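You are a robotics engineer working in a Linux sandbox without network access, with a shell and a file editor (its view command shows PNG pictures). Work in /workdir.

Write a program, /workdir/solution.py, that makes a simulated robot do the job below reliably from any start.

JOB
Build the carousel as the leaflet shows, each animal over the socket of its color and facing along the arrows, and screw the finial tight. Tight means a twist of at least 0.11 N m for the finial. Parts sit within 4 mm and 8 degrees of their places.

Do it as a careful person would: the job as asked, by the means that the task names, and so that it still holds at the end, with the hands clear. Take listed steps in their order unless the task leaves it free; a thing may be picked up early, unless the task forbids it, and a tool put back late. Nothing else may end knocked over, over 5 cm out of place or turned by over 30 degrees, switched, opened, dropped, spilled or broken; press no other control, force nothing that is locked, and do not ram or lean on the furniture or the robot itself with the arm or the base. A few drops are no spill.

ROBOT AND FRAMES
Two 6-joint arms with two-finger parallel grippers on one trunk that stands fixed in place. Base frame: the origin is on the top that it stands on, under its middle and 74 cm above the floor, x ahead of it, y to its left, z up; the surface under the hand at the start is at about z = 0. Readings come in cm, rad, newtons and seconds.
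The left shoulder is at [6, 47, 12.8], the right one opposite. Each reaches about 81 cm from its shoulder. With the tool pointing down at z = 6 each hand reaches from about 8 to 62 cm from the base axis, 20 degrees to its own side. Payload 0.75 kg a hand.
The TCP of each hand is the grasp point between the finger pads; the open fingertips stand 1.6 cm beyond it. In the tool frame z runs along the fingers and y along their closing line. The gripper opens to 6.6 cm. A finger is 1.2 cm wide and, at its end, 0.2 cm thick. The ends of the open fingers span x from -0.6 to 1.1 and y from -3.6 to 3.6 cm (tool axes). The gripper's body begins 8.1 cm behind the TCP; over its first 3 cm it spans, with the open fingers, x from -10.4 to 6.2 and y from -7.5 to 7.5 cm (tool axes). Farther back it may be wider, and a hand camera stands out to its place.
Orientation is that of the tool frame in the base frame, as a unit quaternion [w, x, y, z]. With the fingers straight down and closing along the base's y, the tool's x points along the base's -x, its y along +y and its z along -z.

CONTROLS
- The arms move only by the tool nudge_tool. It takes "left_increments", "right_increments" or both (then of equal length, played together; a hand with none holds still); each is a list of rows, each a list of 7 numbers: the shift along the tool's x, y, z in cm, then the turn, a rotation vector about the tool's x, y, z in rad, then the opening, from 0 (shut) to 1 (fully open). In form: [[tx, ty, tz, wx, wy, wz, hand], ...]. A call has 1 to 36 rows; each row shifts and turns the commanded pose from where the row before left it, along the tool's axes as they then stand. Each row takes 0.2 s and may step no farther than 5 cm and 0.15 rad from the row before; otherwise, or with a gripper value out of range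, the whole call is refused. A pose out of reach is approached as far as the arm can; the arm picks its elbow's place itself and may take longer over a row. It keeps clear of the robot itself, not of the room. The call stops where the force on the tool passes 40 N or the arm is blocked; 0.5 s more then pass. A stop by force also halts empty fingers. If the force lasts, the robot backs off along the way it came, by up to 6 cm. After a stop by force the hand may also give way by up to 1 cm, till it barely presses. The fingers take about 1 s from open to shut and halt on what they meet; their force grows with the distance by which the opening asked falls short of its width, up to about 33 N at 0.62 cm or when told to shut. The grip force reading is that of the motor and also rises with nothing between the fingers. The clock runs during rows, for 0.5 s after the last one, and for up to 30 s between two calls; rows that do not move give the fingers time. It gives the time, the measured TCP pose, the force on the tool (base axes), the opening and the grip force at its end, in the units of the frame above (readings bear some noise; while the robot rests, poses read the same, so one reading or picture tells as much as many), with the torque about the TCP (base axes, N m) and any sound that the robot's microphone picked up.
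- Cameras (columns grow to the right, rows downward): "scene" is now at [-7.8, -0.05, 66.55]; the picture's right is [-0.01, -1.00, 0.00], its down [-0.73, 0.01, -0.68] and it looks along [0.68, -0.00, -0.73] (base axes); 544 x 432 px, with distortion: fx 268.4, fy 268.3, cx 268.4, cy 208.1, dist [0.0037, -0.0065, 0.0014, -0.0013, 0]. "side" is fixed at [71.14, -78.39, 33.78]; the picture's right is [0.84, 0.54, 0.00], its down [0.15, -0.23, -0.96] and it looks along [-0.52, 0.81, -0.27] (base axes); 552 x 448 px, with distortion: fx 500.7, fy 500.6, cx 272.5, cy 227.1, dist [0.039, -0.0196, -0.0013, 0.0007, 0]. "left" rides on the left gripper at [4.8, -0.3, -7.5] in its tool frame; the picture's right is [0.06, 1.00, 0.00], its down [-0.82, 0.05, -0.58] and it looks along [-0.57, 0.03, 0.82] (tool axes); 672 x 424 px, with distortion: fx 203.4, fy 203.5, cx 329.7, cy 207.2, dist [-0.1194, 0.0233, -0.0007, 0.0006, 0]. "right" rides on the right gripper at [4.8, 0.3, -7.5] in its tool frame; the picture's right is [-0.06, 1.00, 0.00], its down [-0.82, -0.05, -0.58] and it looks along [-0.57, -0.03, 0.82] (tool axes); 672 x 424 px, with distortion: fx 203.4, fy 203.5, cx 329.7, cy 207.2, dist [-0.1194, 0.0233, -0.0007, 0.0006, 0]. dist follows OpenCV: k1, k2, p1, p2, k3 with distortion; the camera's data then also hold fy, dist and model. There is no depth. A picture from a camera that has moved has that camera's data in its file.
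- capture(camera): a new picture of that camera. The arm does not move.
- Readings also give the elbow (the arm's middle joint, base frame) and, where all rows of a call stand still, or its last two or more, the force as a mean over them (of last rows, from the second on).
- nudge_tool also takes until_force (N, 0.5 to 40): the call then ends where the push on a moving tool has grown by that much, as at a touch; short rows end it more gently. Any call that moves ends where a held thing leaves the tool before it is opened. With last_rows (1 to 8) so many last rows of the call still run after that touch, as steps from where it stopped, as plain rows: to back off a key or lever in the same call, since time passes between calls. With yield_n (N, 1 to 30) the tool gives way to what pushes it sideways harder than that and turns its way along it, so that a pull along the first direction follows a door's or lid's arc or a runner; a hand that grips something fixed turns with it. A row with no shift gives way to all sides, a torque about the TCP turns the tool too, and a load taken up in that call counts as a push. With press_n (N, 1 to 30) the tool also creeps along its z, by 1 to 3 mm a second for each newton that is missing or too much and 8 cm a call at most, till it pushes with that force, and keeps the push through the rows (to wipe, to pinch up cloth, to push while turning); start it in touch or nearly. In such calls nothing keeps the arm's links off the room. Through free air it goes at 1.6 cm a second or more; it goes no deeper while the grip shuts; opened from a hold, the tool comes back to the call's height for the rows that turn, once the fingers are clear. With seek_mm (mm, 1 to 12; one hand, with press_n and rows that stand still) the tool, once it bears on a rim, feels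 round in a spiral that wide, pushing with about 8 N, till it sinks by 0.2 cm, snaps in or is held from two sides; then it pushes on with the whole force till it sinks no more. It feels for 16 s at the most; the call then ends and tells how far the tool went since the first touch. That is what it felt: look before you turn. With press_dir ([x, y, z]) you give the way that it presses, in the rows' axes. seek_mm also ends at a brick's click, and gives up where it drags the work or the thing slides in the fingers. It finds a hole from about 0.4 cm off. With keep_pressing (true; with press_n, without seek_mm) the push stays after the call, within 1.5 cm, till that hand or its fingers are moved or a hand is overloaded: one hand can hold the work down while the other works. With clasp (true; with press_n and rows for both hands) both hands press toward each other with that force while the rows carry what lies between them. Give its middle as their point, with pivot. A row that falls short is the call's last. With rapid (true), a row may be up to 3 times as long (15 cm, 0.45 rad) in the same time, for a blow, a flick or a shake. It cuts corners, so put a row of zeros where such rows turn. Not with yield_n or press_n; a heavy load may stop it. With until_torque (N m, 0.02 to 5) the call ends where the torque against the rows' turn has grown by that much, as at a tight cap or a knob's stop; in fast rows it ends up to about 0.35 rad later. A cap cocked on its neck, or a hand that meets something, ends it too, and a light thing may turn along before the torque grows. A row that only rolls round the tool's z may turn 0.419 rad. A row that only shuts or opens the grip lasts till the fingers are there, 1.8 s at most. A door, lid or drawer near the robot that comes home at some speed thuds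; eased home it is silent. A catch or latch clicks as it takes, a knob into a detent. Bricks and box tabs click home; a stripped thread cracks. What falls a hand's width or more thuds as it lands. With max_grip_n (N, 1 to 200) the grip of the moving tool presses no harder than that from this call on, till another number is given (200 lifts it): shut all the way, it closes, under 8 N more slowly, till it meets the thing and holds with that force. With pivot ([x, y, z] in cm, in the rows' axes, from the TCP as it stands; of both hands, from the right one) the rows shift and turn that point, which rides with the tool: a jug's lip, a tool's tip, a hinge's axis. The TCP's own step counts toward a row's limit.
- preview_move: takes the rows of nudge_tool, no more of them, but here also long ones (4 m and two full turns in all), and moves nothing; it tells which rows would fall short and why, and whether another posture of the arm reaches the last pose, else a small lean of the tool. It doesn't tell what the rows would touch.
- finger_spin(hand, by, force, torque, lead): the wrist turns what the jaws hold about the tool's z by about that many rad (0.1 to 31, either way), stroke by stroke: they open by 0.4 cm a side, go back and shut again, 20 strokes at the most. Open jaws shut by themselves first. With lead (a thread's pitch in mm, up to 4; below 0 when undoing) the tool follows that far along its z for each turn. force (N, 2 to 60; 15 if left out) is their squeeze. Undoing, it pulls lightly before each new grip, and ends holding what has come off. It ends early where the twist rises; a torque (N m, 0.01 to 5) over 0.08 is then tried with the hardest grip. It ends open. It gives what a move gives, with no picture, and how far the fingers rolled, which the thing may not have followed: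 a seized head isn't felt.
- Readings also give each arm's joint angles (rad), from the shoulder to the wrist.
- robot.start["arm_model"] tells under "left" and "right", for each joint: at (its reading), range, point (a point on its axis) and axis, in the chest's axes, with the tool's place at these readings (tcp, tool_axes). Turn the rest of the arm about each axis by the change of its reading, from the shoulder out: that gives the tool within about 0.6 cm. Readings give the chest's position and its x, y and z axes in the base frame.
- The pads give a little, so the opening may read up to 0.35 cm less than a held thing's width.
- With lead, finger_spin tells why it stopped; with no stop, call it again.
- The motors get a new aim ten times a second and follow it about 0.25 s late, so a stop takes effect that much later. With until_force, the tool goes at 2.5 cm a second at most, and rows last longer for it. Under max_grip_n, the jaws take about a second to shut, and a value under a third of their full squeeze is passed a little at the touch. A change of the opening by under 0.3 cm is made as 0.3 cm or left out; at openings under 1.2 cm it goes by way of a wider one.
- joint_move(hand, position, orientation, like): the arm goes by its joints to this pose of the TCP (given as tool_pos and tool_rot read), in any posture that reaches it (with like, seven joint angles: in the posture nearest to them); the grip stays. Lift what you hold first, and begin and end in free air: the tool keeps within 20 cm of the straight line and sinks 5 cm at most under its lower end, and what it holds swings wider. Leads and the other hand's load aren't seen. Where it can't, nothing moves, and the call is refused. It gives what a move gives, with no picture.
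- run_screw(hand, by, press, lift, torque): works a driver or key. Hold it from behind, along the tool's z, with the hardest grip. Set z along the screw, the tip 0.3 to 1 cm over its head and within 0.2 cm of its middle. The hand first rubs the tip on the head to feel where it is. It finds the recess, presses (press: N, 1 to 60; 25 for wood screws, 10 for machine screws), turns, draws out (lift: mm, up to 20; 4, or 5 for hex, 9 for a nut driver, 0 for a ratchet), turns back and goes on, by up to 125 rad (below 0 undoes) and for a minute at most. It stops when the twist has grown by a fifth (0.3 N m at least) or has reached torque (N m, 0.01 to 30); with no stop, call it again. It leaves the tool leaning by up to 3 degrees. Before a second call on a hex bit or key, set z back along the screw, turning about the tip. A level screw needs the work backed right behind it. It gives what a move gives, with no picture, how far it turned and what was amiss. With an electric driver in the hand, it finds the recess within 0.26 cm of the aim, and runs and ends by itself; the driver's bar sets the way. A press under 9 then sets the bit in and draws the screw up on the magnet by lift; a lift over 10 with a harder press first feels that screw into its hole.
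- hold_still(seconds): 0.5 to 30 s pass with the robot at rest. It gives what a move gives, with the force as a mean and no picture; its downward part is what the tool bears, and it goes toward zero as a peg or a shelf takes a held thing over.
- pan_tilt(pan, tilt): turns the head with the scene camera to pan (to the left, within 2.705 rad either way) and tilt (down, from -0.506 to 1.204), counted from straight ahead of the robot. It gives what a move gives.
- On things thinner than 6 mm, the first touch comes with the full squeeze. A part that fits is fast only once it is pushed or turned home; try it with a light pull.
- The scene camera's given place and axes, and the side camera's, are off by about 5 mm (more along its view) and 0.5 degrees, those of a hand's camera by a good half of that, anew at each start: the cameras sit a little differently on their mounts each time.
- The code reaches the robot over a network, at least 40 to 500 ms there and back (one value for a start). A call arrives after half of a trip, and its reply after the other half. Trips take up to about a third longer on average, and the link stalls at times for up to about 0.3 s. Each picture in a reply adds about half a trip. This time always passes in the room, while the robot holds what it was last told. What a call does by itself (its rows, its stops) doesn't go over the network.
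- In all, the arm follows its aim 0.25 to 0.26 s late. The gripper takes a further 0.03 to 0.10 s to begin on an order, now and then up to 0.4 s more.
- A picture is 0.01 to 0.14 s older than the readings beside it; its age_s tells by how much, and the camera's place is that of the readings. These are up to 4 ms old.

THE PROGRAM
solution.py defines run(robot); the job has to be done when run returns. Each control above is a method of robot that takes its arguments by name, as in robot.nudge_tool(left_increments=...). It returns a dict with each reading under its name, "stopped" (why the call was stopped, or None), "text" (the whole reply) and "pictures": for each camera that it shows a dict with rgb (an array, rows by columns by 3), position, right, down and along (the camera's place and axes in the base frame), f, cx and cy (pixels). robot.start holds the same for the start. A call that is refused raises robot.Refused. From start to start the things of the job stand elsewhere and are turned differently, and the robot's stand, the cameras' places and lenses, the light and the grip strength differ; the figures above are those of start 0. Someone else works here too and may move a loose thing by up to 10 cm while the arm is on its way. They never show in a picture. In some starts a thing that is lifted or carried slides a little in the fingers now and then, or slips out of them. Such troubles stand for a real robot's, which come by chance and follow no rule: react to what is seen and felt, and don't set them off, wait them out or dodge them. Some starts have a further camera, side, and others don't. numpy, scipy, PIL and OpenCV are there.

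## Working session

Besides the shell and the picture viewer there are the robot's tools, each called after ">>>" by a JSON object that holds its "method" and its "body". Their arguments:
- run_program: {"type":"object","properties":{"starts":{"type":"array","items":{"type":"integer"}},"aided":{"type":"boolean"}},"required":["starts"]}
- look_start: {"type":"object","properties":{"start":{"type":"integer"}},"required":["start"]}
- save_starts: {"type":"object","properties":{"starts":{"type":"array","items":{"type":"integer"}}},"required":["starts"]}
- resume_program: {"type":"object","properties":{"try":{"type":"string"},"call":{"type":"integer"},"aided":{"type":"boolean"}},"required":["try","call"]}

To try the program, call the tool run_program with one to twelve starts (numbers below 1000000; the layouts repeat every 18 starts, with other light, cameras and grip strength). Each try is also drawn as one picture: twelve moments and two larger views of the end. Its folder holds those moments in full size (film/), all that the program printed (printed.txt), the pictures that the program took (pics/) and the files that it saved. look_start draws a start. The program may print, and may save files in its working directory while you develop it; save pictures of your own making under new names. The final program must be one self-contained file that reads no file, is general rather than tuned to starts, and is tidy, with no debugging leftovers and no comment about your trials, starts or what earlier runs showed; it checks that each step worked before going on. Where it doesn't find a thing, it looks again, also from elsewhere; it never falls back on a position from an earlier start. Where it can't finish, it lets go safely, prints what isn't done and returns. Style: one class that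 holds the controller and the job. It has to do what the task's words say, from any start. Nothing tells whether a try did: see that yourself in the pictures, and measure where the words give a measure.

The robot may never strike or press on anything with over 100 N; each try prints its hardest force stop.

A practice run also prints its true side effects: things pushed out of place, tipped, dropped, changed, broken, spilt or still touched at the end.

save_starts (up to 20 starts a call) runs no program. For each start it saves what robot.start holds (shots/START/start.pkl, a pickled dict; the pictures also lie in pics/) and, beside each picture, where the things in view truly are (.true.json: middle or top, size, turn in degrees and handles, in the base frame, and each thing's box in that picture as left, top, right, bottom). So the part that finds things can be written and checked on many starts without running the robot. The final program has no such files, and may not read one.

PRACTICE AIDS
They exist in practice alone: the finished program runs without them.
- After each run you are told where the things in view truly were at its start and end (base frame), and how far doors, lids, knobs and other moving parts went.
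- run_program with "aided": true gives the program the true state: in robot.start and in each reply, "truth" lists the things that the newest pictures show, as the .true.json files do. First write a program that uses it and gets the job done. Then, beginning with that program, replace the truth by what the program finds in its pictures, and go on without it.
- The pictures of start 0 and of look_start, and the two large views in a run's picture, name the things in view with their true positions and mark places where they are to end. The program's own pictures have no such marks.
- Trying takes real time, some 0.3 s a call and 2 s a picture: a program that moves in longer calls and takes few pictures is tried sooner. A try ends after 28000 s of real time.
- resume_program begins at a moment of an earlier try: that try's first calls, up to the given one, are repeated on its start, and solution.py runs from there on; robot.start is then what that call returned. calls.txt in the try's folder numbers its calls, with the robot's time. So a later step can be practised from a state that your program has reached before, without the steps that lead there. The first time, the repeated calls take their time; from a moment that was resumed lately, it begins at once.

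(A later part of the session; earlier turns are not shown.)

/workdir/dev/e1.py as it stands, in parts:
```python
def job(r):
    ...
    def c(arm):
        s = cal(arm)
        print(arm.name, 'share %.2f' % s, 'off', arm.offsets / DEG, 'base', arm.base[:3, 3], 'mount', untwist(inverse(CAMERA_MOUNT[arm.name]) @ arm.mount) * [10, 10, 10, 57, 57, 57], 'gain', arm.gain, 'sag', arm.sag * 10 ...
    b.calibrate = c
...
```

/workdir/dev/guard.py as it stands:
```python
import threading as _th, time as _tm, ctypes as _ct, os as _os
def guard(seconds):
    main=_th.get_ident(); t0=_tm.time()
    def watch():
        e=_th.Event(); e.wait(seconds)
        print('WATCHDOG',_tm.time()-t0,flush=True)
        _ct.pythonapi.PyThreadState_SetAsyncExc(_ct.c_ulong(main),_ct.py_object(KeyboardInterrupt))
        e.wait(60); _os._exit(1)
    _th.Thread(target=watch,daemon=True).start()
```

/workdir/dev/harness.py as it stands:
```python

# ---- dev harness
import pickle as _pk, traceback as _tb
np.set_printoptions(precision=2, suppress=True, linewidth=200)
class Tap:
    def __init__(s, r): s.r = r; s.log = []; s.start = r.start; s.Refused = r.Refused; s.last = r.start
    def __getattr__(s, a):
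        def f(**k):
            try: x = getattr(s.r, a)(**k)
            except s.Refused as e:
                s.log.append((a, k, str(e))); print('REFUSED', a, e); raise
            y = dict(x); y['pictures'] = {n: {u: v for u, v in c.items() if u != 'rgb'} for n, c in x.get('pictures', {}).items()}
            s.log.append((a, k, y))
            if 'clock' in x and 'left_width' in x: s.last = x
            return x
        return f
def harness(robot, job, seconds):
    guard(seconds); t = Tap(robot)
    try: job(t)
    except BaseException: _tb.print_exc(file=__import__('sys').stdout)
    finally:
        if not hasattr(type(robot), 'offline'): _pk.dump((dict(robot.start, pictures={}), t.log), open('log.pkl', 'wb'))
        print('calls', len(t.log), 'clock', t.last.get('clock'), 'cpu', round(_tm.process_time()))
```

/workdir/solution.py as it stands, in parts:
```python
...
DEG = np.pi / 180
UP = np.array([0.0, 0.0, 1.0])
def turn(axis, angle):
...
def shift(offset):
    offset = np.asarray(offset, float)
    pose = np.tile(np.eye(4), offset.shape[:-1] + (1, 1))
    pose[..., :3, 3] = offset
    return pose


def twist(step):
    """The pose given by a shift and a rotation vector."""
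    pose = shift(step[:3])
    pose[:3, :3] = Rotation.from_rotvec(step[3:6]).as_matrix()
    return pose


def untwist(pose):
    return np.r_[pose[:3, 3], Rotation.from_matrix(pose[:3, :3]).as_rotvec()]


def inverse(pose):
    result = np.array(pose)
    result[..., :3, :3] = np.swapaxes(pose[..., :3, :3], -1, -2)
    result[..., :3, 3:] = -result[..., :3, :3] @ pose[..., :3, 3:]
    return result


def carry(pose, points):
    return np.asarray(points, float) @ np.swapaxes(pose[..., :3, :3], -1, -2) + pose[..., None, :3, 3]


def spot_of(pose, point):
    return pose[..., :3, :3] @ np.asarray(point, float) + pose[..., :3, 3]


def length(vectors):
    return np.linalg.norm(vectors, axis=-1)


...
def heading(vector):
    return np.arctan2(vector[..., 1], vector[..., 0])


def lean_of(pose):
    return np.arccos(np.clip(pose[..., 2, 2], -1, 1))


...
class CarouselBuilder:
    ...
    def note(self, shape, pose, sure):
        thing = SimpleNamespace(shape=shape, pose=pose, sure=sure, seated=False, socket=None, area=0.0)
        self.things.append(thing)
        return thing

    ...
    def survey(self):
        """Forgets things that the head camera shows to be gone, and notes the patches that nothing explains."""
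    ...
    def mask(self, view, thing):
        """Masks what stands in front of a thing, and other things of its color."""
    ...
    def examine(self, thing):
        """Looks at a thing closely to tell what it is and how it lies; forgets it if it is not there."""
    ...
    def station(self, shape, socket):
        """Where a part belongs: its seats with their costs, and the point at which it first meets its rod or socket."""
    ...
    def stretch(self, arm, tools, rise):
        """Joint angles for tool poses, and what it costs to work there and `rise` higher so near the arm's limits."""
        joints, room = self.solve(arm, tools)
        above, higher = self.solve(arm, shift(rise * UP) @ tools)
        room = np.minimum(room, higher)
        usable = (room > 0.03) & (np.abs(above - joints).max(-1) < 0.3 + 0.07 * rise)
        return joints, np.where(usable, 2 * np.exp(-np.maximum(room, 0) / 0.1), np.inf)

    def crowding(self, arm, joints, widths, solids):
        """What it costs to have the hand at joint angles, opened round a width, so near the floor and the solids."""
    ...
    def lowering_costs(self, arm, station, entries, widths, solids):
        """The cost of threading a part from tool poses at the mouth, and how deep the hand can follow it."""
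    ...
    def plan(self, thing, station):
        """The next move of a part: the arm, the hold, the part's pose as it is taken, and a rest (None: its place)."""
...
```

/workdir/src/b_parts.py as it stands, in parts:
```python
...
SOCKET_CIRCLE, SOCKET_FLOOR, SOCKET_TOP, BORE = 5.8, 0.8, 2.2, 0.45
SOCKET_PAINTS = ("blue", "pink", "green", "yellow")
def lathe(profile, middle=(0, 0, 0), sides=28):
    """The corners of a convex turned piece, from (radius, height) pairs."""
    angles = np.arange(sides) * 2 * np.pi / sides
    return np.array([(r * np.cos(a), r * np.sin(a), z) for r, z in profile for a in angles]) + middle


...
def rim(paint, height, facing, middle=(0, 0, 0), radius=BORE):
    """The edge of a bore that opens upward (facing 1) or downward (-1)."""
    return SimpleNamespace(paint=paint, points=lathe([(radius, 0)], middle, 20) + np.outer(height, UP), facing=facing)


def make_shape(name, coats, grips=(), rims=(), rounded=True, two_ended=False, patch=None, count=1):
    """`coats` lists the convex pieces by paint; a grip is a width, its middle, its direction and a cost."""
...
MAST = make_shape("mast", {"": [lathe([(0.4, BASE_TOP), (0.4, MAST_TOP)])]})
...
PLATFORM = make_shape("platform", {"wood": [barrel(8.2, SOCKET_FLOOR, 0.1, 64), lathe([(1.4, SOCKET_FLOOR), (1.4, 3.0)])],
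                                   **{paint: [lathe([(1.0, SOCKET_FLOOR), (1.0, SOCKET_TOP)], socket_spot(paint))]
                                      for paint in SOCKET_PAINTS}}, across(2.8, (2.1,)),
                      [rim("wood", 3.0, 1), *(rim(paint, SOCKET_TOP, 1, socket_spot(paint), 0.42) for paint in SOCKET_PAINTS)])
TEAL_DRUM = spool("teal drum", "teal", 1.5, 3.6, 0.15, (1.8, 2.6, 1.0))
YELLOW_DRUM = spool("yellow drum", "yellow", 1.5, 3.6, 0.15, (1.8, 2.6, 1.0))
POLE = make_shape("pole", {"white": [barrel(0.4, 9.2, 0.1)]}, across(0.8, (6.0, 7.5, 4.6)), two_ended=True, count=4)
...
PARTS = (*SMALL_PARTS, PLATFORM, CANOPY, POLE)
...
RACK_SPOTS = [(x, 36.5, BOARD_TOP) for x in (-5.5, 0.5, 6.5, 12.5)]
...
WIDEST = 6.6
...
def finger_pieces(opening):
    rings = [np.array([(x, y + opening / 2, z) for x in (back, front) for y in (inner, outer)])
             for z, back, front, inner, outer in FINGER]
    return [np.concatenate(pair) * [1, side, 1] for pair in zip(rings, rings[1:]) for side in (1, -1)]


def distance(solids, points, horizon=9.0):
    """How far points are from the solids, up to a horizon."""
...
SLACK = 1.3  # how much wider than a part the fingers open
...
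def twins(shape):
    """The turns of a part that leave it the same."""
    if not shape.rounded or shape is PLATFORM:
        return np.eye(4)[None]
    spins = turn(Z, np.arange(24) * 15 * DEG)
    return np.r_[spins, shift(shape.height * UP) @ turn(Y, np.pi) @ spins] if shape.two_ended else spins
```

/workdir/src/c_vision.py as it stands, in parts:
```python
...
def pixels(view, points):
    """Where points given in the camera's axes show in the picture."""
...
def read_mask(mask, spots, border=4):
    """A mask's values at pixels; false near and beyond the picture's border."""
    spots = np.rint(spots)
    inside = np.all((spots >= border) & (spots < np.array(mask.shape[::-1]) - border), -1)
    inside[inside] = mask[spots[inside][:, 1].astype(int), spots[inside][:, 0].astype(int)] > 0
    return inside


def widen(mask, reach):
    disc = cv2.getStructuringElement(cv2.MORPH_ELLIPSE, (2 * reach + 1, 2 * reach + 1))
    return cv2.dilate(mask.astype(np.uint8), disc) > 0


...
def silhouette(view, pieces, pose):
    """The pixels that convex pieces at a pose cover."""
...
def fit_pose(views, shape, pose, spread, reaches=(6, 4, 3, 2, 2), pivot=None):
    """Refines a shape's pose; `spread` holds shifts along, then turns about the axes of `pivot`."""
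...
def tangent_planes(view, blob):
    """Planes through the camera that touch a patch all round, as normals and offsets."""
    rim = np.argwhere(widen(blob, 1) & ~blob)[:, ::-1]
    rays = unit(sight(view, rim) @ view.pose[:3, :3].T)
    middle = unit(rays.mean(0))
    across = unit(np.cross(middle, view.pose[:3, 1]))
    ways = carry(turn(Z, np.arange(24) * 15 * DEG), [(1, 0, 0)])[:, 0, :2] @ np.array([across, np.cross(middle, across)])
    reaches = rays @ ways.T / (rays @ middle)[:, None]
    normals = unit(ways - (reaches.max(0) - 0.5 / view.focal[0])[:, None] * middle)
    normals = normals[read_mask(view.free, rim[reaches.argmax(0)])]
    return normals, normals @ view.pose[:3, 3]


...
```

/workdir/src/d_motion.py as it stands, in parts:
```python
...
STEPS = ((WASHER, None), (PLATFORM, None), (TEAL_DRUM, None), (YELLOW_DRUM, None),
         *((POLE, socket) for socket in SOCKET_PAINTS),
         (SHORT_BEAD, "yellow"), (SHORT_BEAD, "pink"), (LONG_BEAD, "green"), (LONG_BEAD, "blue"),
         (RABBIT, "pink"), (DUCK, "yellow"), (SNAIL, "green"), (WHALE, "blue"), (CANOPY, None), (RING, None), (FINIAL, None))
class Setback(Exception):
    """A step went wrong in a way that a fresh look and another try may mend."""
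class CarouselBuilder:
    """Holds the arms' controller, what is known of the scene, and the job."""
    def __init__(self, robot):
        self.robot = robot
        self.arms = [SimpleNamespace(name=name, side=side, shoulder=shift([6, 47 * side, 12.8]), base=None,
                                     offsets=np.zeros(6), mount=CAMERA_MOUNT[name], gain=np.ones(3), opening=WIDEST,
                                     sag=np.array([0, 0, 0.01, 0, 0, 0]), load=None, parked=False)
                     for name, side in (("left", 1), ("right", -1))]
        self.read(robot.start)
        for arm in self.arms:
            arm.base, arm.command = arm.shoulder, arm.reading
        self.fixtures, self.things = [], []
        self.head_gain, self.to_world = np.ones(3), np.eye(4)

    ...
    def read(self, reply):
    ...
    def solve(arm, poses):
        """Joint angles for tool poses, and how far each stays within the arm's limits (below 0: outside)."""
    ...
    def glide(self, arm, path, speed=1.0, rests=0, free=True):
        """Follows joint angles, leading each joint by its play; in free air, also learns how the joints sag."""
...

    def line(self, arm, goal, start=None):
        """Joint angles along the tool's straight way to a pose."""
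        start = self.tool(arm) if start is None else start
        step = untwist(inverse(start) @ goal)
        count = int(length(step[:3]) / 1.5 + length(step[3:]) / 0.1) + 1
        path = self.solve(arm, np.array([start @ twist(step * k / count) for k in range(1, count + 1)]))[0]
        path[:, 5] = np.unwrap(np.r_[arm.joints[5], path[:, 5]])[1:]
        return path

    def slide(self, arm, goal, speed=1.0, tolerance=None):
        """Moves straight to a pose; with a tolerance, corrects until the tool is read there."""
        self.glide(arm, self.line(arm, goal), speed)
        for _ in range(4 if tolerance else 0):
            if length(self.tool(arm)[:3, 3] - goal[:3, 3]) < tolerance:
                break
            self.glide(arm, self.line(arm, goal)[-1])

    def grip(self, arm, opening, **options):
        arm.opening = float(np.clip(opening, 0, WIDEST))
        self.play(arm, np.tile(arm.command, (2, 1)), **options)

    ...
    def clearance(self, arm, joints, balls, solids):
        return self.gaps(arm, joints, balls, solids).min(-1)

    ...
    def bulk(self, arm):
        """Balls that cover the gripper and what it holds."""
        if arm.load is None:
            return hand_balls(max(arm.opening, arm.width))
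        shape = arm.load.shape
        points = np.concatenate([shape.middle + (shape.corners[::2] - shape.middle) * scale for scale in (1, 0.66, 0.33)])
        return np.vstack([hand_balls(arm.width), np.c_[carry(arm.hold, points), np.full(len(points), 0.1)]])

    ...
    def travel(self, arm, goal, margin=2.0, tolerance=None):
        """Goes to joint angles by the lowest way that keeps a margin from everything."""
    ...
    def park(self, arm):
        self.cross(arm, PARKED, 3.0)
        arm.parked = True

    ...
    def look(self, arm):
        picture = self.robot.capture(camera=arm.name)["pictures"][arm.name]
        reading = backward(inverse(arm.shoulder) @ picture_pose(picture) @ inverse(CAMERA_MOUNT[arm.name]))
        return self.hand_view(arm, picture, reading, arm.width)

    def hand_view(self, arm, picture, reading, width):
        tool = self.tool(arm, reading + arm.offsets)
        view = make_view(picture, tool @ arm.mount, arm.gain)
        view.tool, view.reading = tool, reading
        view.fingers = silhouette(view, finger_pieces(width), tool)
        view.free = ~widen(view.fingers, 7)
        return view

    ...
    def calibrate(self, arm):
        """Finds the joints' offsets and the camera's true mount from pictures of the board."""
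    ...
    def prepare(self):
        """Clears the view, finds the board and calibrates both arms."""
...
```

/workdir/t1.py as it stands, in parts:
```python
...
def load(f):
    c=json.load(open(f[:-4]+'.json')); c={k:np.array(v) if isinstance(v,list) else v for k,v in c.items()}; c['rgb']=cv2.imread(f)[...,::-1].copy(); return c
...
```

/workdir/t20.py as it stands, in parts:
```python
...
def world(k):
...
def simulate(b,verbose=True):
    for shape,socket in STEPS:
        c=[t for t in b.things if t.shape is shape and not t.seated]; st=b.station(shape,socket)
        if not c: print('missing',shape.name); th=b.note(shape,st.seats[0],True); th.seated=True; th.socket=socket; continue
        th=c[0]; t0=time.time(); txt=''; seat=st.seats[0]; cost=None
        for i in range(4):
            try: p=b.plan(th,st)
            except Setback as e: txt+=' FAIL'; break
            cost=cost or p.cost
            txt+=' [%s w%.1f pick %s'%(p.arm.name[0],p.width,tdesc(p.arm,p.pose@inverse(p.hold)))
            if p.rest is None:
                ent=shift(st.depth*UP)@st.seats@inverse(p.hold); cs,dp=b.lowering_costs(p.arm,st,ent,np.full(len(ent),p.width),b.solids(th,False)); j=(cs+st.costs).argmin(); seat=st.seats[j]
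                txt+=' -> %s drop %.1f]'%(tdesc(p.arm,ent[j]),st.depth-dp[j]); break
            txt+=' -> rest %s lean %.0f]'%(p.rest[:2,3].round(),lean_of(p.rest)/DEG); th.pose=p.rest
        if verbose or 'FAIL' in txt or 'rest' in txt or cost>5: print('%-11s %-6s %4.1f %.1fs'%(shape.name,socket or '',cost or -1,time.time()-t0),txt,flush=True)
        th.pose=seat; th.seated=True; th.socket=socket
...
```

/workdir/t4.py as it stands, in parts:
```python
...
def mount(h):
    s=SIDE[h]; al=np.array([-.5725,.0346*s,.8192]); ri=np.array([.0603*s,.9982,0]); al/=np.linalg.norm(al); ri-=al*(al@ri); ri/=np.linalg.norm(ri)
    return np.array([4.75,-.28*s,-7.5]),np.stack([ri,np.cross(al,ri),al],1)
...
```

```bash
cd /workdir && cat > src/g_work.py <<'E'
    # ---- handling the parts

    def find(self, shape):
        """A loose part of a shape, with its place and that of its neighbors known."""
        for _ in range(3):
            self.survey()
            guesses = [t for t in self.things if not t.sure and t.shape.patch == shape.patch and (t.shape.radius > 5) == (shape.radius > 5)]
            for guess in [None, *sorted(guesses, key=lambda t: t.shape is not shape)]:
                if guess is not None:
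                    self.examine(guess)
                for thing in self.things:
                    if thing.shape is shape and thing.sure and not thing.seated:
                        for other in self.things:
                            if not other.sure and length(other.pose[:2, 3] - thing.pose[:2, 3]) < 6 + other.shape.radius + shape.radius:
                                self.examine(other)
                        return thing
            for arm in self.arms:
                self.park(arm)
        raise Setback(f"the {shape.name} is not in view")

    def pick(self, thing, move):
        """Checks from just above that a part is still where it was, and takes it."""
        arm, shape = move.arm, thing.shape
        arm.opening = min(WIDEST, move.width + 2 * SLACK)
        self.travel(arm, self.solve(arm, shift(5 * UP) @ move.pose @ inverse(move.hold))[0])
        pose, share = fit_pose([self.mask(self.look(arm), thing)], shape, move.pose, [0.3, 0.3, 0.05, 0.004, 0.004, 0.02], (8, 5, 3, 2, 2))
        if share < 0.35:
            thing.sure = False
            raise Setback(f"the {shape.name} is no longer where it was")
        tool = pose @ inverse(move.hold)
        arm.opening = min(WIDEST, move.width + SLACK)
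        self.slide(arm, shift(2 * UP) @ tool, speed=2, tolerance=0.2)
        self.slide(arm, tool, tolerance=0.13)
        self.grip(arm, 0)
        miss = untwist(inverse(self.tool(arm)) @ tool)
        arm.load, arm.hold, arm.held = thing, twist(miss * [1, 0, 1, 0, 1, 0]) @ move.hold, move.width
        self.slide(arm, shift(5 * UP) @ self.tool(arm), speed=1.5)
        self.feel(arm)

    def feel(self, arm):
        """Measures how the part sits in the hand; returns the view, with the part masked."""
        thing, view = arm.load, self.look(arm)
        if abs(arm.width - arm.held) > 0.65 or arm.width < 0.25:
            raise Setback(f"the {thing.shape.name} is not in the hand")
        pose, share = fit_pose([view], thing.shape, view.tool @ arm.hold, [0.15, 0.05, 0.1, 0.01, 0.04, 0.01], (8, 5, 3, 2, 2),
                               view.tool @ shift([0.35, 0, 1]))
        arm.hold, arm.share = inverse(view.tool) @ pose, share
        view.free &= ~widen(silhouette(view, thing.shape.pieces, pose), 3)
        return view

    def release(self, arm):
        """Lets go where the hand is, and rises."""
        thing, tool = arm.load, self.tool(arm)
        thing.pose = tool @ arm.hold
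        self.grip(arm, arm.held + SLACK)
        arm.load = None
        self.slide(arm, shift(4 * UP) @ tool, speed=1.5)

    def put(self, arm, rest):
        """Sets the held part down."""
        thing, solids = arm.load, self.solids(arm.load, floors=False)
        tools = rest @ twins(thing.shape) @ inverse(arm.hold)
        joints, costs = self.stretch(arm, tools, 5.0)
        costs += np.minimum(self.crowding(arm, joints, np.full(len(tools), arm.held), solids), 50) + 4 * tools[:, 2, 1] ** 2
        best = costs.argmin()
        self.travel(arm, self.solve(arm, shift(5 * UP) @ tools[best])[0])
        self.feel(arm)
        tool = rest @ twins(thing.shape)[best] @ inverse(arm.hold)
        self.slide(arm, shift(UP) @ tool, tolerance=0.3)
        self.glide(arm, self.line(arm, shift(-0.15 * UP) @ tool), speed=0.5, free=False)
        self.release(arm)
        self.examine(thing)

    def lookout(self, arm, entry, mouth):
        """Joint angles near a tool pose from which the mouth shows past the held part and the fingers."""
        view, solids = arm.view, self.solids(arm.load)
        hand = view.pose @ inverse(arm.mount)
        free = ~widen(silhouette(view, finger_pieces(arm.width), hand) | silhouette(view, arm.load.shape.pieces, hand @ arm.hold), 6)
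        spans, angles = np.array(list(product(np.arange(0, 16, 0.5), np.arange(-180, 180, 20) * DEG))).T
        steps = spot_of(turn(Z, heading(entry[:3, 0]) + angles), (1, 0, 0)) * spans[:, None]
        tools = shift(steps + 1.3 * UP) @ entry
        joints, room = self.solve(arm, tools)
        shown = read_mask(free, pixels(view, carry(inverse(tools @ arm.mount), lathe([(0.75, 0)], mouth, 8)))).all(1)
        usable = shown & (room > 0.02) & (np.abs(joints - self.solve(arm, entry)[0]).max(1) < 0.7)
        for k in np.flatnonzero(usable):
            way = self.line(arm, shift(1.3 * UP) @ entry, tools[k], joints[k])
            ray = mouth + np.linspace(0.25, 0.9, 12)[:, None] * (spot_of(tools[k], arm.mount[:3, 3]) - mouth)
            if self.clearance(arm, np.vstack([joints[k], way]), self.bulk(arm), solids).min() > 0.5 and distance(solids, ray).min() > 0.5:
                return joints[k]
        return self.solve(arm, shift(1.3 * UP) @ entry)[0]

    def sight_mouth(self, view, station):
        """Where the top of the mast, of a pole or of a socket is, as seen in a view."""
        if station.socket is None:
            shape, pose = MAST, np.eye(4)
        elif station.shape is POLE:
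            shape, pose = SOCKETS[station.socket], shift(station.mouth - SOCKET_TOP * UP)
        else:
            shape, pose = POLE, shift(station.mouth - POLE.height * UP)
        view.free &= silhouette(view, [lathe([(1.6, -0.6), (1.6, 0)], station.mouth)], np.eye(4))
        found, share = fit_pose([view], shape, pose, [0.3, 0.3, 1e-3, 1e-4, 1e-4, 1e-4], (7, 5, 3, 2, 2))
        return station.mouth + found[:3, 3] - pose[:3, 3], share

    def tip(self, arm, joints=None):
        """The lower end of the held part's bore."""
        return spot_of(self.tool(arm, joints), arm.hold[:3, 3])

    def slopes(self, arm):
        """How the held part's lower end moves with each joint."""
        return (self.tip(arm, arm.joints + 1e-4 * np.eye(6)) - self.tip(arm)).T / 1e-4

    def center(self, arm, mouth, tolerance):
        """Uses the wrist, which moves finest, to bring the part where the shoulder alone will lower it onto the mouth."""
        for _ in range(8):
            slopes = self.slopes(arm)[:, [1, 3, 4]]
            change = np.linalg.lstsq(slopes, mouth - self.tip(arm), rcond=1e-3)[0]
            miss = length(slopes[:2, 1:] @ change[1:])
            if miss < tolerance:
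                break
            goal = arm.joints + np.r_[0, 0, 0, change[1:], 0]
            away = np.r_[0, 0, 0, 0.012 * (np.abs(slopes[:2, 1:] * change[1:]).max(0) > tolerance / 2), 0]
            away[3:5] *= -np.sign(slopes[2, 1:] + 1e-9) * -1
            self.glide(arm, [np.where(away != 0, goal + away, arm.joints), np.where(away != 0, goal, arm.joints)], speed=0.3)
        return miss

    def peck(self, arm, mouth, depth):
        """Lowers the part by the shoulder alone; tells how far below the mouth it gets."""
        goal = arm.joints.copy()
        goal[1] += (mouth[2] - depth - self.tip(arm)[2]) / self.slopes(arm)[2, 1]
        self.glide(arm, goal, speed=0.3, free=False)
        return mouth[2] - self.tip(arm)[2]

E
python3 - <<'E'
def edit(f,*pairs):
    s=open(f).read()
    for a,b in pairs:
        assert s.count(a)>=1,a
        s=s.replace(a,b)
    open(f,'w').write(s)
edit('/workdir/src/d_motion.py',
('''    def line(self, arm, goal, start=None):''','''    def line(self, arm, goal, start=None, joints=None):'''),
('''np.unwrap(np.r_[arm.joints[5], path[:, 5]])[1:]''','''np.unwrap(np.r_[(arm.joints if joints is None else joints)[5], path[:, 5]])[1:]'''),
('''        return self.hand_view(arm, picture, reading, arm.width)''','''        arm.view = self.hand_view(arm, picture, reading, arm.width)
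        return arm.view'''),
('''        for arm in self.arms:
            self.calibrate(arm)
''','''        for spot in RACK_SPOTS:
            self.note(POLE, shift(spot), True)
        for arm in self.arms:
            self.calibrate(arm)

'''))
edit('/workdir/src/b_parts.py',
('TEAL_DRUM = ','''SOCKETS = {paint: make_shape("socket", {paint: [lathe([(1.0, SOCKET_FLOOR), (1.0, SOCKET_TOP)])]},
                             rims=[rim(paint, SOCKET_TOP, 1, radius=0.42)]) for paint in SOCKET_PAINTS}
TEAL_DRUM = '''))
edit('/workdir/src/c_vision.py',
('''    normals = normals[read_mask''','''    normals = normals[read_mask'''))
E
cat > ed.py <<'E'
def edit(f,*pairs):
    s=open(f).read()
    for a,b in pairs:
        assert s.count(a)==1,(s.count(a),a)
        s=s.replace(a,b)
    open(f,'w').write(s)
def between(f,a,b,new):
    s=open(f).read(); i=s.index(a); j=s.index(b,i) if b else len(s)
    open(f,'w').write(s[:i]+new+s[j:])
E
cat >> dev/harness.py <<'E'
def snapshot(b):
    """builder state as plain data"""
    idx = lambda t: next((i for i, u in enumerate(b.things) if u is t), None)
    arms = [{k: v for k, v in vars(a).items() if k not in ('view', 'load')} | {'load': idx(a.load)} for a in b.arms]
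    things = [dict(vars(t), shape=t.shape.name) for t in b.things]
    rest = {k: v for k, v in vars(b).items() if k not in ('arms', 'things', 'robot') and not callable(v)}
    return _pk.dumps((arms, things, rest))
def restore(r, blob):
    arms, things, rest = _pk.loads(blob); b = CarouselBuilder.__new__(CarouselBuilder); b.robot = r; vars(b).update(rest)
    b.things = [SimpleNamespace(**dict(t, shape=next(s for s in PARTS if s.name == t['shape']))) for t in things]
    b.arms = [SimpleNamespace(**dict(a, load=None if a['load'] is None else b.things[a['load']])) for a in arms]
    return b
MARKS = {}
def mark(b, label):
    n = BASE_CALL + len(b.robot.log); MARKS[n] = snapshot(b); print('--', label, 'call', n, 't', b.robot.last.get('clock'), flush=True)
    if not hasattr(type(b.robot.r), 'offline'): _pk.dump(MARKS, open('marks.pkl', 'wb'))
E
cat > build.py <<'E'
import sys,glob,pickle
core=''.join(open(f).read() for f in sorted(glob.glob('src/[a-y]_*.py')))
if len(sys.argv)>1:
    extra='BASE_CALL, SAVED = 0, None\n'
    if len(sys.argv)>2: extra='BASE_CALL, SAVED = %s, %r\n'%(sys.argv[3],pickle.load(open('runs/%s/marks.pkl'%sys.argv[2],'rb'))[int(sys.argv[3])])
    open('solution.py','w').write(core+'\n'+extra+open('dev/guard.py').read()+open('dev/harness.py').read()+open(sys.argv[1]).read())
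else:
    open('solution.py','w').write(core+open('src/z_run.py').read())
E
cat > dev/e3.py <<'E'
def insert(b, arm, st):
    th = arm.load; solids = b.solids(th, floors=False)
    ent = shift(st.depth * UP) @ st.seats @ inverse(arm.hold)
    cs, dp = b.lowering_costs(arm, st, ent, np.full(len(ent), arm.held), solids); k = (cs + st.costs).argmin()
    print(' option', k, 'cost %.1f depth %.1f of %.1f' % (cs[k], dp[k], st.depth))
    b.travel(arm, b.lookout(arm, ent[k], st.mouth), margin=1.5)
    h0 = arm.hold; view = b.feel(arm); print(' feel', untwist(arm.hold @ inverse(h0)) * [10, 10, 10, 57, 57, 57], 'share %.2f' % arm.share, 'off', b.tip(arm) - st.mouth)
    mouth, share = b.sight_mouth(view, st); print(' mouth', (mouth - st.mouth) * 10, 'share %.2f' % share)
    R = st.seats[k].copy(); R[:3, 3] = mouth
    b.slide(arm, shift(1.3 * UP) @ R @ inverse(arm.hold), tolerance=0.3)
    h0 = arm.hold; b.feel(arm); print(' feel', untwist(arm.hold @ inverse(h0)) * [10, 10, 10, 57, 57, 57], 'share %.2f' % arm.share)
    b.slide(arm, shift(0.6 * UP) @ R @ inverse(arm.hold), tolerance=0.2)
    offs = [(0, 0)] + [(0.09 * np.cos(a), 0.09 * np.sin(a)) for a in np.arange(6) * 60 * DEG] + [(0.17 * np.cos(a), 0.17 * np.sin(a)) for a in (np.arange(10) * 36 + 18) * DEG]
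    for o in offs:
        n = len(b.robot.log); miss = b.center(arm, mouth + np.r_[o, 0], 0.03); n = len(b.robot.log) - n; t0 = b.tip(arm); j0 = arm.joints
        d = b.peck(arm, mouth, 0.7)
        print(' peck', np.array(o) * 10, 'miss %.2f in %d' % (miss * 10, n), 'from', (t0 - mouth) * 10, 'to', (b.tip(arm) - mouth) * 10, 'dq', (arm.joints - j0) * 1000, 'F', b.robot.last[arm.name + '_force'])
        if d > 0.35: break
        g = arm.joints.copy(); g[1] += (mouth[2] + 0.6 - b.tip(arm)[2]) / b.slopes(arm)[2, 1]; b.glide(arm, g, speed=0.5)
    else: raise Setback('no entry')
    b.glide(arm, b.line(arm, shift(-dp[k] * UP) @ R @ inverse(arm.hold)), speed=0.8, free=False)
    print(' lowered', (b.tip(arm) - mouth + dp[k] * UP) * 10, 'F', b.robot.last[arm.name + '_force'])
    h0 = arm.hold; b.feel(arm); print(' feel', untwist(arm.hold @ inverse(h0)) * [10, 10, 10, 57, 57, 57], 'share %.2f' % arm.share, 'tip', (b.tip(arm) - mouth + dp[k] * UP) * 10)
    b.release(arm); th.pose = shift(np.r_[(mouth - st.mouth)[:2], 0] * (st.socket is not None)) @ st.seats[k]; th.seated = True; th.socket = st.socket
    v = b.look(arm); p, sh = fit_pose([v], th.shape, th.pose, [0.2, 0.2, 0.3, .01, .01, .1]); print(' seat', untwist(inverse(th.pose) @ p) * [10, 10, 10, 57, 57, 57], 'share %.2f' % sh)
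    if th.shape is PLATFORM: th.pose = st.seats[k] @ turn(Z, untwist(inverse(th.pose) @ p)[5])
def job(r):
    if SAVED: b = restore(r, SAVED)
    else: b = CarouselBuilder(r); b.prepare(); b.park(b.arms[1])
    for shape, socket in STEPS[sum(t.seated for t in b.things):LAST]:
        mark(b, shape.name + ' ' + str(socket))
        th = b.find(shape); st = b.station(shape, socket)
        for i in range(3):
            m = b.plan(th, st); print(' plan', m.arm.name, 'cost %.1f' % m.cost, 'at', th.pose[:3, 3], 'lean %.0f' % (lean_of(th.pose) / DEG), None if m.rest is None else m.rest[:3, 3])
            b.pick(th, m); print(' picked w %.2f' % m.arm.width, untwist(m.arm.hold @ inverse(m.hold)) * [10, 10, 10, 57, 57, 57], 'share %.2f' % m.arm.share)
            if m.rest is None: break
            b.put(m.arm, m.rest)
        insert(b, m.arm, st)
    mark(b, 'end')
    for a in b.arms: b.park(a)
LAST = 6
def run(robot): harness(robot, job, 1200)
E
python3 build.py dev/e3.py
cat > t21.py <<'E'
# dry run of the dev job with faked vision
import solution as S, sys
from t20 import *
b=world(int(sys.argv[1])); r=S.Tap(b.robot); b.robot=r
S.fit_pose=lambda views,shape,pose,*a,**k:(pose,1.0)
CarouselBuilder.survey=lambda s:None; CarouselBuilder.examine=lambda s,t:True
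def look(s,arm):
    arm.view=s.hand_view(arm,r.start['pictures'][arm.name],arm.reading,arm.width)
    if arm.load: arm.width=arm.held
    return arm.view
CarouselBuilder.look=look
S.SAVED=snapshot(b); S.LAST=int(sys.argv[2]); S.job(r); print(len(r.log),r.r.rows*.2+len(r.log)*.7)
E
time python3 t21.py 0 6 2>&1 | cut -c1-170 | tail -32
```

```text
 feel [-0. -0.  0. -0. -0.  0.] share 1.00 off [ 1.18 -2.06  0.74]
 mouth [0. 0. 0.] share 1.00
 feel [-0. -0.  0.  0. -0.  0.] share 1.00
 peck [0 0] miss 0.04 in 2 from [ 0.36 -0.87 -7.82] to [-0.44  0.9   6.17] dq [  0.   -27.61   0.    -0.     0.     0.  ] F [-0.8, -0.1, -0.5]
 peck [0.9 0. ] miss 0.01 in 1 from [0.47 0.95 6.85] to [ 1.27 -0.82 -7.03] dq [-0.   27.36 -0.    0.    0.   -0.  ] F [-0.8, -0.1, -0.5]
 lowered [ 0.45 -2.59  1.52] F [-0.8, -0.1, -0.5]
 feel [-0. -0.  0. -0. -0.  0.] share 1.00 tip [ 0.45 -2.59  1.52]
 seat [0. 0. 0. 0. 0. 0.] share 1.00
-- pole blue call 121 t 0.0
 plan left cost 0.9 at [-5.5 36.5  1.2] lean 0 None
 picked w 0.80 [ 0.26 -0.   -1.2  -0.    0.42 -0.  ] share 1.00
 option 23 cost 0.6 depth 1.4 of 1.4
 feel [-0. -0.  0. -0. -0. -0.] share 1.00 off [-2.16  4.55 -0.32]
 mouth [ 0.  0. -0.] share 1.00
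 feel [-0. -0.  0. -0. -0.  0.] share 1.00
 peck [0 0] miss 0.06 in 2 from [ 0.55 -0.53  4.68] to [-0.79  0.85 -6.98] dq [ 0.   25.01 -0.    0.    0.    0.  ] F [-0.8, -0.1, -0.5]
 lowered [-3.58 -3.3   1.31] F [-0.8, -0.1, -0.5]
 feel [-0. -0.  0. -0. -0. -0.] share 1.00 tip [-3.58 -3.3   1.31]
 seat [0. 0. 0. 0. 0. 0.] share 1.00
-- pole pink call 151 t 0.0
 plan left cost 1.0 at [ 0.5 36.5  1.2] lean 0 None
 picked w 0.80 [-0.  0. -0.  0. -0.  0.] share 1.00
 option 0 cost 0.6 depth 1.4 of 1.4
 feel [-0. -0.  0. -0. -0.  0.] share 1.00 off [-3.93 -2.76 -0.65]
 mouth [ 0.  0. -0.] share 1.00
 feel [-0. -0.  0.  0. -0.  0.] share 1.00
 peck [0 0] miss 0.02 in 2 from [-0.23  0.8  -5.39] to [-0.3   1.03 -7.  ] dq [ 0.    2.97  0.    0.   -0.    0.  ] F [-0.8, -0.1, -0.5]
 lowered [ 3.98 -0.03 14.18] F [-0.8, -0.1, -0.5]
 feel [-0. -0.  0. -0.  0.  0.] share 1.00 tip [ 3.98 -0.03 14.18]
 seat [-0.  0.  0.  0.  0.  0.] share 1.00
-- end call 174 t 0.0
176 317.0
real	0m11.387s
user	0m13.775s
sys	0m0.501s
```

>>> {"method": "run_program", "body": {"starts": [0,4], "aided": true}}

```text
start 0: the program ran to its end; ended at 133 s after 63 calls; force stops 0; side effects: none; picture: runs/009_start0/film.png
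truly, at the start (base frame, cm): brass washer middle [26.0, 17.0, 2.2], turned -90.0 degrees; carousel platform middle [43.5, 26.5, 2.7], turned -70.0 degrees; column drum middle [51.8, 1.9, 3.0], turned 95.0 degrees; column drum middle [49.9, -2.6, 3.0], turned 5.0 degrees; striped canopy middle [40.7, -16.7, 3.3], turned 7.0 degrees; crown ring middle [54.5, -30.6, 1.2], turned 152.0 degrees; carousel pole middle [29.0, 41.0, 5.8], turned -90.0 degrees; short bead middle [24.3, -23.7, 1.8], turned -170.0 degrees; wooden duck middle [32.6, -35.2, 3.1], turned -50.0 degrees; carousel pole middle [35.0, 41.0, 5.8], turned -90.0 degrees; long bead middle [21.1, -7.0, 1.4], turned 125.0 degrees; wooden whale middle [29.5, 30.0, 2.8], turned 101.0 degrees; carousel pole middle [41.0, 41.0, 5.8], turned -90.0 degrees; short bead middle [46.8, -36.1, 1.8], turned -2.0 degrees; wooden rabbit middle [24.6, 39.3, 3.2], turned 97.0 degrees; carousel pole middle [47.0, 41.0, 5.8], turned -90.0 degrees
truly, at the end (base frame, cm): brass washer middle [26.0, 17.0, 2.2], turned -90.0 degrees; carousel platform middle [43.5, 26.5, 2.7], turned -70.0 degrees; column drum middle [51.8, 1.9, 3.0], turned 95.0 degrees; column drum middle [47.9, -0.4, 3.0], turned 8.0 degrees; striped canopy middle [40.7, -16.7, 3.3], turned 7.0 degrees; crown ring middle [54.5, -30.6, 1.2], turned 152.0 degrees; carousel pole middle [29.0, 41.0, 5.8], turned -90.0 degrees; short bead middle [24.3, -23.7, 1.8], turned -170.0 degrees; wooden duck middle [32.6, -35.2, 3.1], turned -50.0 degrees; carousel pole middle [35.0, 41.0, 5.8], turned -90.0 degrees; long bead middle [21.1, -7.0, 1.4], turned 125.0 degrees; wooden whale middle [29.5, 30.0, 2.8], turned 101.0 degrees; carousel pole middle [41.0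, 41.0, 5.8], turned -90.0 degrees; short bead middle [46.8, -36.1, 1.8], turned -2.0 degrees; wooden rabbit middle [24.6, 39.3, 3.2], turned 97.0 degrees; carousel pole middle [47.0, 41.0, 5.8], turned -90.0 degrees
-- washer None call 42 t 92.7
Traceback (most recent call last):
  File "solution.py", line 1404, in harness
    try: job(t)
         ~~~^^^
  File "solution.py", line 1456, in job
    th = b.find(shape); st = b.station(shape, socket)
  File "solution.py", line 1261, in find
    raise Setback(f"the {shape.name} is not in view")
<run_path>.Setback: the washer is not in view
calls 63 clock 132.5 cpu 5

start 4: the program ran to its end; ended at 581 s after 343 calls; force stops 0; side effects: none; picture: runs/009_start4/film.png
truly, at the start (base frame, cm): brass washer middle [26.0, 17.0, 2.2], turned -90.0 degrees; carousel platform middle [43.5, 26.5, 2.7], turned -70.0 degrees; column drum middle [51.5, 1.5, 3.0], turned 163.0 degrees; column drum middle [49.2, 9.0, 3.0], turned -90.0 degrees; striped canopy middle [43.5, -17.5, 3.3], turned -90.0 degrees; crown ring middle [42.8, -32.8, 1.8], turned 177.0 degrees; carousel pole middle [29.0, 41.0, 5.8], turned -90.0 degrees; short bead middle [18.0, -9.4, 0.6], turned 19.0 degrees; wooden duck middle [30.7, -28.0, 3.1], turned 24.0 degrees; carousel pole middle [35.0, 41.0, 5.8], turned -90.0 degrees; long bead middle [26.2, -20.3, 2.6], turned 179.0 degrees; wooden whale middle [18.0, 14.6, 1.6], turned -119.0 degrees; carousel pole middle [41.0, 41.0, 5.8], turned -90.0 degrees; short bead middle [37.7, -29.3, 1.8], turned 21.0 degrees; wooden rabbit middle [26.3, 50.2, 0.8], turned -177.0 degrees; carousel pole middle [47.0, 41.0, 5.8], turned -90.0 degrees
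truly, at the end (base frame, cm): brass washer middle [34.6, 4.3, 3.6], turned 169.0 degrees; carousel platform middle [34.6, 4.3, 5.3], turned 167.0 degrees; column drum middle [34.6, 4.3, 8.6], turned -169.0 degrees; column drum middle [34.6, 4.3, 12.2], turned -65.0 degrees; striped canopy middle [43.5, -17.5, 3.3], turned -90.0 degrees; crown ring middle [42.8, -32.8, 1.8], turned 177.0 degrees; carousel pole middle [14.0, -6.6, 0.4], turned -109.0 degrees; short bead middle [18.0, -9.4, 0.6], turned 19.0 degrees; wooden duck middle [30.7, -28.0, 3.1], turned 24.0 degrees; carousel pole middle [34.7, -1.7, 9.2], turned -136.0 degrees; long bead middle [26.2, -20.3, 2.6], turned 179.0 degrees; wooden whale middle [18.0, 14.6, 1.6], turned -119.0 degrees; carousel pole middle [41.0, 41.0, 5.8], turned -90.0 degrees; short bead middle [37.7, -29.3, 1.8], turned 21.0 degrees; wooden rabbit middle [26.3, 50.2, 0.8], turned -177.0 degrees; carousel pole middle [47.0, 41.0, 5.8], turned -90.0 degrees
.21  0.02] share 0.84
 peck [0 0] miss 0.73 in 8 from [ 0.24 -1.15  5.86] to [ 0.88 -2.32  3.32] dq [ 0.35  9.24 -3.72 -4.93 -0.73  4.65] F [-4.6, 3.2, 16.2]
 peck [0.9 0. ] miss 0.43 in 8 from [-0.11 -0.4   7.96] to [ 1.51 -4.44  2.93] dq [ -1.31  19.64  -6.96 -17.01 -10.73  -4.91] F [-5.3, 4.2, 11.4]
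 peck [0.45 0.78] miss 2.81 in 8 from [-1.25  0.56  5.23] to [ 1.34 -2.89  2.57] dq [ -1.06  11.88  -4.52 -12.97 -13.43   0.89] F [-5.4, 4.7, 10.3]
 peck [-0.45  0.78] miss 2.01 in 8 from [-0.35  0.76  5.69] to [-0.44 -1.28  2.22] dq [-0.23 13.51 -5.37 -9.46 -0.23 -3.04] F [-5.0, 4.1, 10.3]
 peck [-0.9  0. ] miss 1.40 in 8 from [ 0.14 -1.38  7.81] to [ 0.18 -4.22  1.61] dq [-2.75 20.84 -8.44 -7.14 -3.44 -5.75] F [-3.8, 3.2, 11.4]
 peck [-0.45 -0.78] miss 0.75 in 8 from [ 1.25 -1.05  4.41] to [ 0.36 -4.1   1.03] dq [ -2.06  14.71  -6.56 -12.08   0.26  -1.61] F [-2.5, 2.6, 10.3]
 peck [ 0.45 -0.78] miss 0.86 in 8 from [ 1.2  -0.07  3.2 ] to [ 0.88 -3.2   0.24] dq [ -1.26  12.93  -4.19 -15.7   -3.43   0.32] F [-4.0, 2.9, 9.2]
 peck [1.62 0.53] miss 0.07 in 2 from [2.04 0.15 3.64] to [ 0.83 -0.23 -0.9 ] dq [ 0.58 13.34 -3.63 -4.82  5.22 -2.67] F [-4.6, 3.1, 7.0]
 peck [1.   1.38] miss 0.18 in 5 from [1.38 0.84 5.56] to [-0.84  1.46 -1.81] dq [-0.43 15.66  1.52 -4.75  2.97  3.08] F [-1.5, 2.8, 7.4]
 peck [0.  1.7] miss 0.69 in 8 from [-0.19  0.11  8.79] to [-2.48  0.4  -2.94] dq [-1.48 26.02  0.41 -5.99  0.6   5.64] F [-3.8, 2.7, 6.2]
 peck [-1.    1.38] miss 0.96 in 8 from [ 0.5  -0.48  8.15] to [-3.45  0.54 -3.93] dq [-2.07 25.98  0.58 -3.25  6.59  3.72] F [-4.5, 2.7, 2.0]
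 lowered [-5.2  -7.14  6.2 ] F [0.9, -1.3, 7.5]
 feel [ 1.48 -0.67  0.32 -0.3  -1.79 -0.3 ] share 0.20 tip [-4.81 -6.49  6.77]
 seat [ 0.88 -0.89  0.37  0.02  0.03 -0.04] share 0.36
-- pole pink call 310 t 527.9
 plan left cost 1.0 at [ 0.5 36.5  1.2] lean 0 None
 picked w 0.66 [ 0.57  0.36 -0.68  0.18 -0.48  0.17] share 0.86
 option 0 cost 0.6 depth 1.4 of 1.4
 feel [ 0.42  0.38 -0.14  0.17 -0.16  0.17] share 0.88 off [-2.66 -3.47  1.39]
 mouth [ 0.33 -1.42 -0.  ] share 0.05
 feel [ 0.02  0.01  0.04  0.02 -0.09  0.01] share 0.89
 peck [0 0] miss 1.64 in 8 from [0.14 0.43 5.47] to [-0.66  1.02 -7.72] dq [ 1.13 22.94  0.02 -4.79 -6.49  4.69] F [-3.4, 11.1, 2.4]
 lowered [ 1.73 -2.43  6.4 ] F [2.9, -10.2, 4.3]
 feel [ 0.06  0.29  0.04  0.15 -0.07  0.15] share 0.84 tip [ 1.73 -2.49  6.4 ]
 seat [ 0.11 -1.12  0.42 -0.14  0.06 -0.06] share 0.22
-- end call 341 t 573.8
calls 343 clock 580.8 cpu 19
```

```bash
cd /workdir; cut -c1-200 runs/009_start4/printed.txt | head -60; ls runs/009_start4/pics/*.png | wc -l
```

```text
-- washer None call 43 t 91.4
 plan left cost 3.4 at [-8.59 12.62  2.12] lean 0 None
 picked w 3.09 [ 1.65  0.61 -0.51  0.01 -1.5   0.05] share 0.69
 option 18 cost 1.8 depth 15.7 of 17.3
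 feel [ 0.21  0.19  0.63 -0.01 -1.52  0.02] share 0.81 off [-0.68 -2.36  0.9 ]
 mouth [-1.28  0.39  0.  ] share 0.78
 feel [-0.09  0.03  0.21  0.02  0.01  0.01] share 0.81
 peck [0 0] miss 0.19 in 4 from [-0.3   0.1   0.93] to [ 0.41  0.94 -8.35] dq [ 1.76 16.21  0.37  6.63  5.88 -7.58] F [-4.0, 2.9, -0.4]
 lowered [ 0.1  -0.96  1.15] F [2.6, 0.5, 3.5]
 feel [-0.3   0.01 -0.4  -0.01  0.49 -0.03] share 0.55 tip [ 0.09 -0.53  1.3 ]
 seat [ 1.32 -0.96  3.89  0.   -0.04 -0.37] share 0.68
-- platform None call 78 t 152.4
 plan left cost 2.7 at [ 8.98 22.19  1.24] lean 0 None
 picked w 2.73 [ 1.43  0.19  0.32 -1.01  0.34  0.6 ] share 0.42
 option 12 cost 1.9 depth 16.9 of 16.9
 feel [-0.05  0.29  0.34 -0.16  0.03  0.43] share 0.45 off [  2.94 -10.03   0.46]
 mouth [-1.73  2.7   0.  ] share 0.59
 feel [ 0.05 -0.62  0.08 -3.29 -0.14  3.58] share 0.71
 peck [0 0] miss 1.96 in 8 from [1.03 1.49 7.09] to [ 2.56 -0.75  4.67] dq [ 0.84 12.62 -9.42 -4.15  2.43  0.07] F [-2.9, 5.8, 10.4]
 peck [0.9 0. ] miss 0.85 in 8 from [0.39 0.66 6.27] to [-0.26 -1.09 -8.69] dq [-3.97 27.01  1.88  3.04  1.79 -2.29] F [-1.9, 2.4, 1.8]
 lowered [ 1.95 -4.42  8.13] F [-4.2, 8.7, 10.1]
 feel [ 0.17 -0.19 -0.7  -0.48 -0.9   0.75] share 0.65 tip [ 1.75 -3.64  8.56]
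 seat [-0.64  1.39  8.51  0.1   0.11 -0.51] share 0.72
-- teal drum None call 121 t 230.2
 plan left cost 2.4 at [16.98 -2.86  1.23] lean 0 None
 picked w 2.88 [-0.01  0.75  0.4   0.07  0.74  0.08] share 0.85
 option 22 cost 1.9 depth 10.4 of 13.9
 feel [ 0.    0.03 -0.19  0.03  0.11  0.04] share 0.66 off [ 1.5  -1.85  1.73]
 mouth [-0.57 -0.79 -0.  ] share 0.62
 feel [-0.16  0.02  0.36  0.06  0.51  0.04] share 0.71
 peck [0 0] miss 1.03 in 8 from [-0.57  0.78 -0.4 ] to [-0.58  0.36 -4.13] dq [ 0.53  6.76  0.18 -3.12 -0.24  2.08] F [-1.8, 4.6, 2.7]
 lowered [ 0.   -0.71  0.94] F [1.6, -1.3, 3.4]
 feel [-1.16  0.02  1.34 -0.04  4.93 -0.03] share 0.37 tip [ 2.33 -2.14  0.13]
 seat [ 2.11 -1.47  2.62 -0.12 -0.26 -0.13] share 0.56
-- yellow drum None call 161 t 286.1
 plan left cost 1.7 at [14.63  4.66  1.25] lean 0 None
 picked w 2.70 [-0.45  0.67 -2.21  0.11  0.61  0.11] share 0.96
 option 22 cost 1.2 depth 10.3 of 10.3
 feel [-0.03  0.08 -0.21  0.04 -0.19  0.03] share 0.95 off [ 2.22 -1.31  1.67]
 mouth [-0.05 -0.81 -0.  ] share 0.84
 feel [-0.01  0.02 -0.01  0.05  0.12  0.05] share 0.95
 peck [0 0] miss 0.22 in 0 from [-0.11  0.62  4.88] to [ 0.66 -1.12 -4.05] dq [ 2.29 16.31  2.55 -4.48 -8.33  3.38] F [-1.8, 0.9, 7.3]
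 lowered [ 0.48 -1.41  7.79] F [-1.2, 0.1, 10.3]
 feel [ 0.17 -0.13 -0.86 -0.05  0.5  -0.04] share 0.48 tip [ 0.33 -1.21  8.58]
 seat [ 1.38 -1.96  6.93  0.06 -0.31  0.59] share 0.56
-- pole blue call 183 t 326.3
 plan left cost 0.9 at [-5.5 36.5  1.2] lean 0 None
 picked w 0.69 [-0.24  0.09 -1.1   0.04 -0.03  0.04] share 0.33
 option 23 cost 0.6 depth 1.4 of 1.4
 feel [ 0.78  0.24 -0.06  0.1  -0.54  0.09] share 0.53 off [-1.88  4.71  0.75]
 mouth [ 0.21 -5.31  0.  ] share 0.87
 feel [ 0.07  0.05 -0.12  0.02  0.21  0.02] share 0.84
 peck [0 0] miss 0.73 in 8 from [ 0.24 -1.15  5.86] to [ 0.88 -2.32  3.32] dq [ 0.35  9.24 -3.72 -4.93 -0.73  4.65] F [-4.6, 3.2, 16.2]
 peck [0.9 0. ] miss 0.43 in 8 from [-0.11 -0.4   7.96] to [ 1.51 -4.44  2.93] dq [ -1.31  19.64  -6.96 -17.01 -10.73  -4.91] F [-5.3, 4.2, 11.4]
 peck [0.45 0.78] miss 2.81 in 8 from [-1.25  0.56  5.23] to [ 1.34 -2.89  2.57] dq [ -1.06  11.88  -4.52 -12.97 -13.43   0.89] F [-5.4, 4.7, 10.3]
 peck [-0.45  0.78] miss 2.01 in 8 from [-0.35  0.76  5.69] to [-0.44 -1.28  2.22] dq [-0.23 13.51 -5.37 -9.46 -0.23 -3.04] F [-5.0, 4.1, 10.3]
 peck [-0.9  0. ] miss 1.40 in 8 from [ 0.14 -1.38  7.81] to [ 0.18 -4.22  1.61] dq [-2.75 20.84 -8.44 -7.14 -3.44 -5.75] F [-3.8, 3.2, 11.4]
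 peck [-0.45 -0.78] miss 0.75 in 8 from [ 1.25 -1.05  4.41] to [ 0.36 -4.1   1.03] dq [ -2.06  14.71  -6.56 -12.08   0.26  -1.61] F [-2.5, 2.6, 10.3]
 peck [ 0.45 -0.78] miss 0.86 in 8 from [ 1.2  -0.07  3.2 ] to [ 0.88 -3.2   0.24] dq [ -1.26  12.93  -4.19 -15.7   -3.43   0.32] F [-4.0, 2.9, 9.2]
 peck [1.62 0.53] miss 0.07 in 2 from [2.04 0.15 3.64] to [ 0.83 -0.23 -0.9 ] dq [ 0.58 13.34 -3.63 -4.82  5.22 -2.67] F [-4.6, 3.1, 7.0]
78
```

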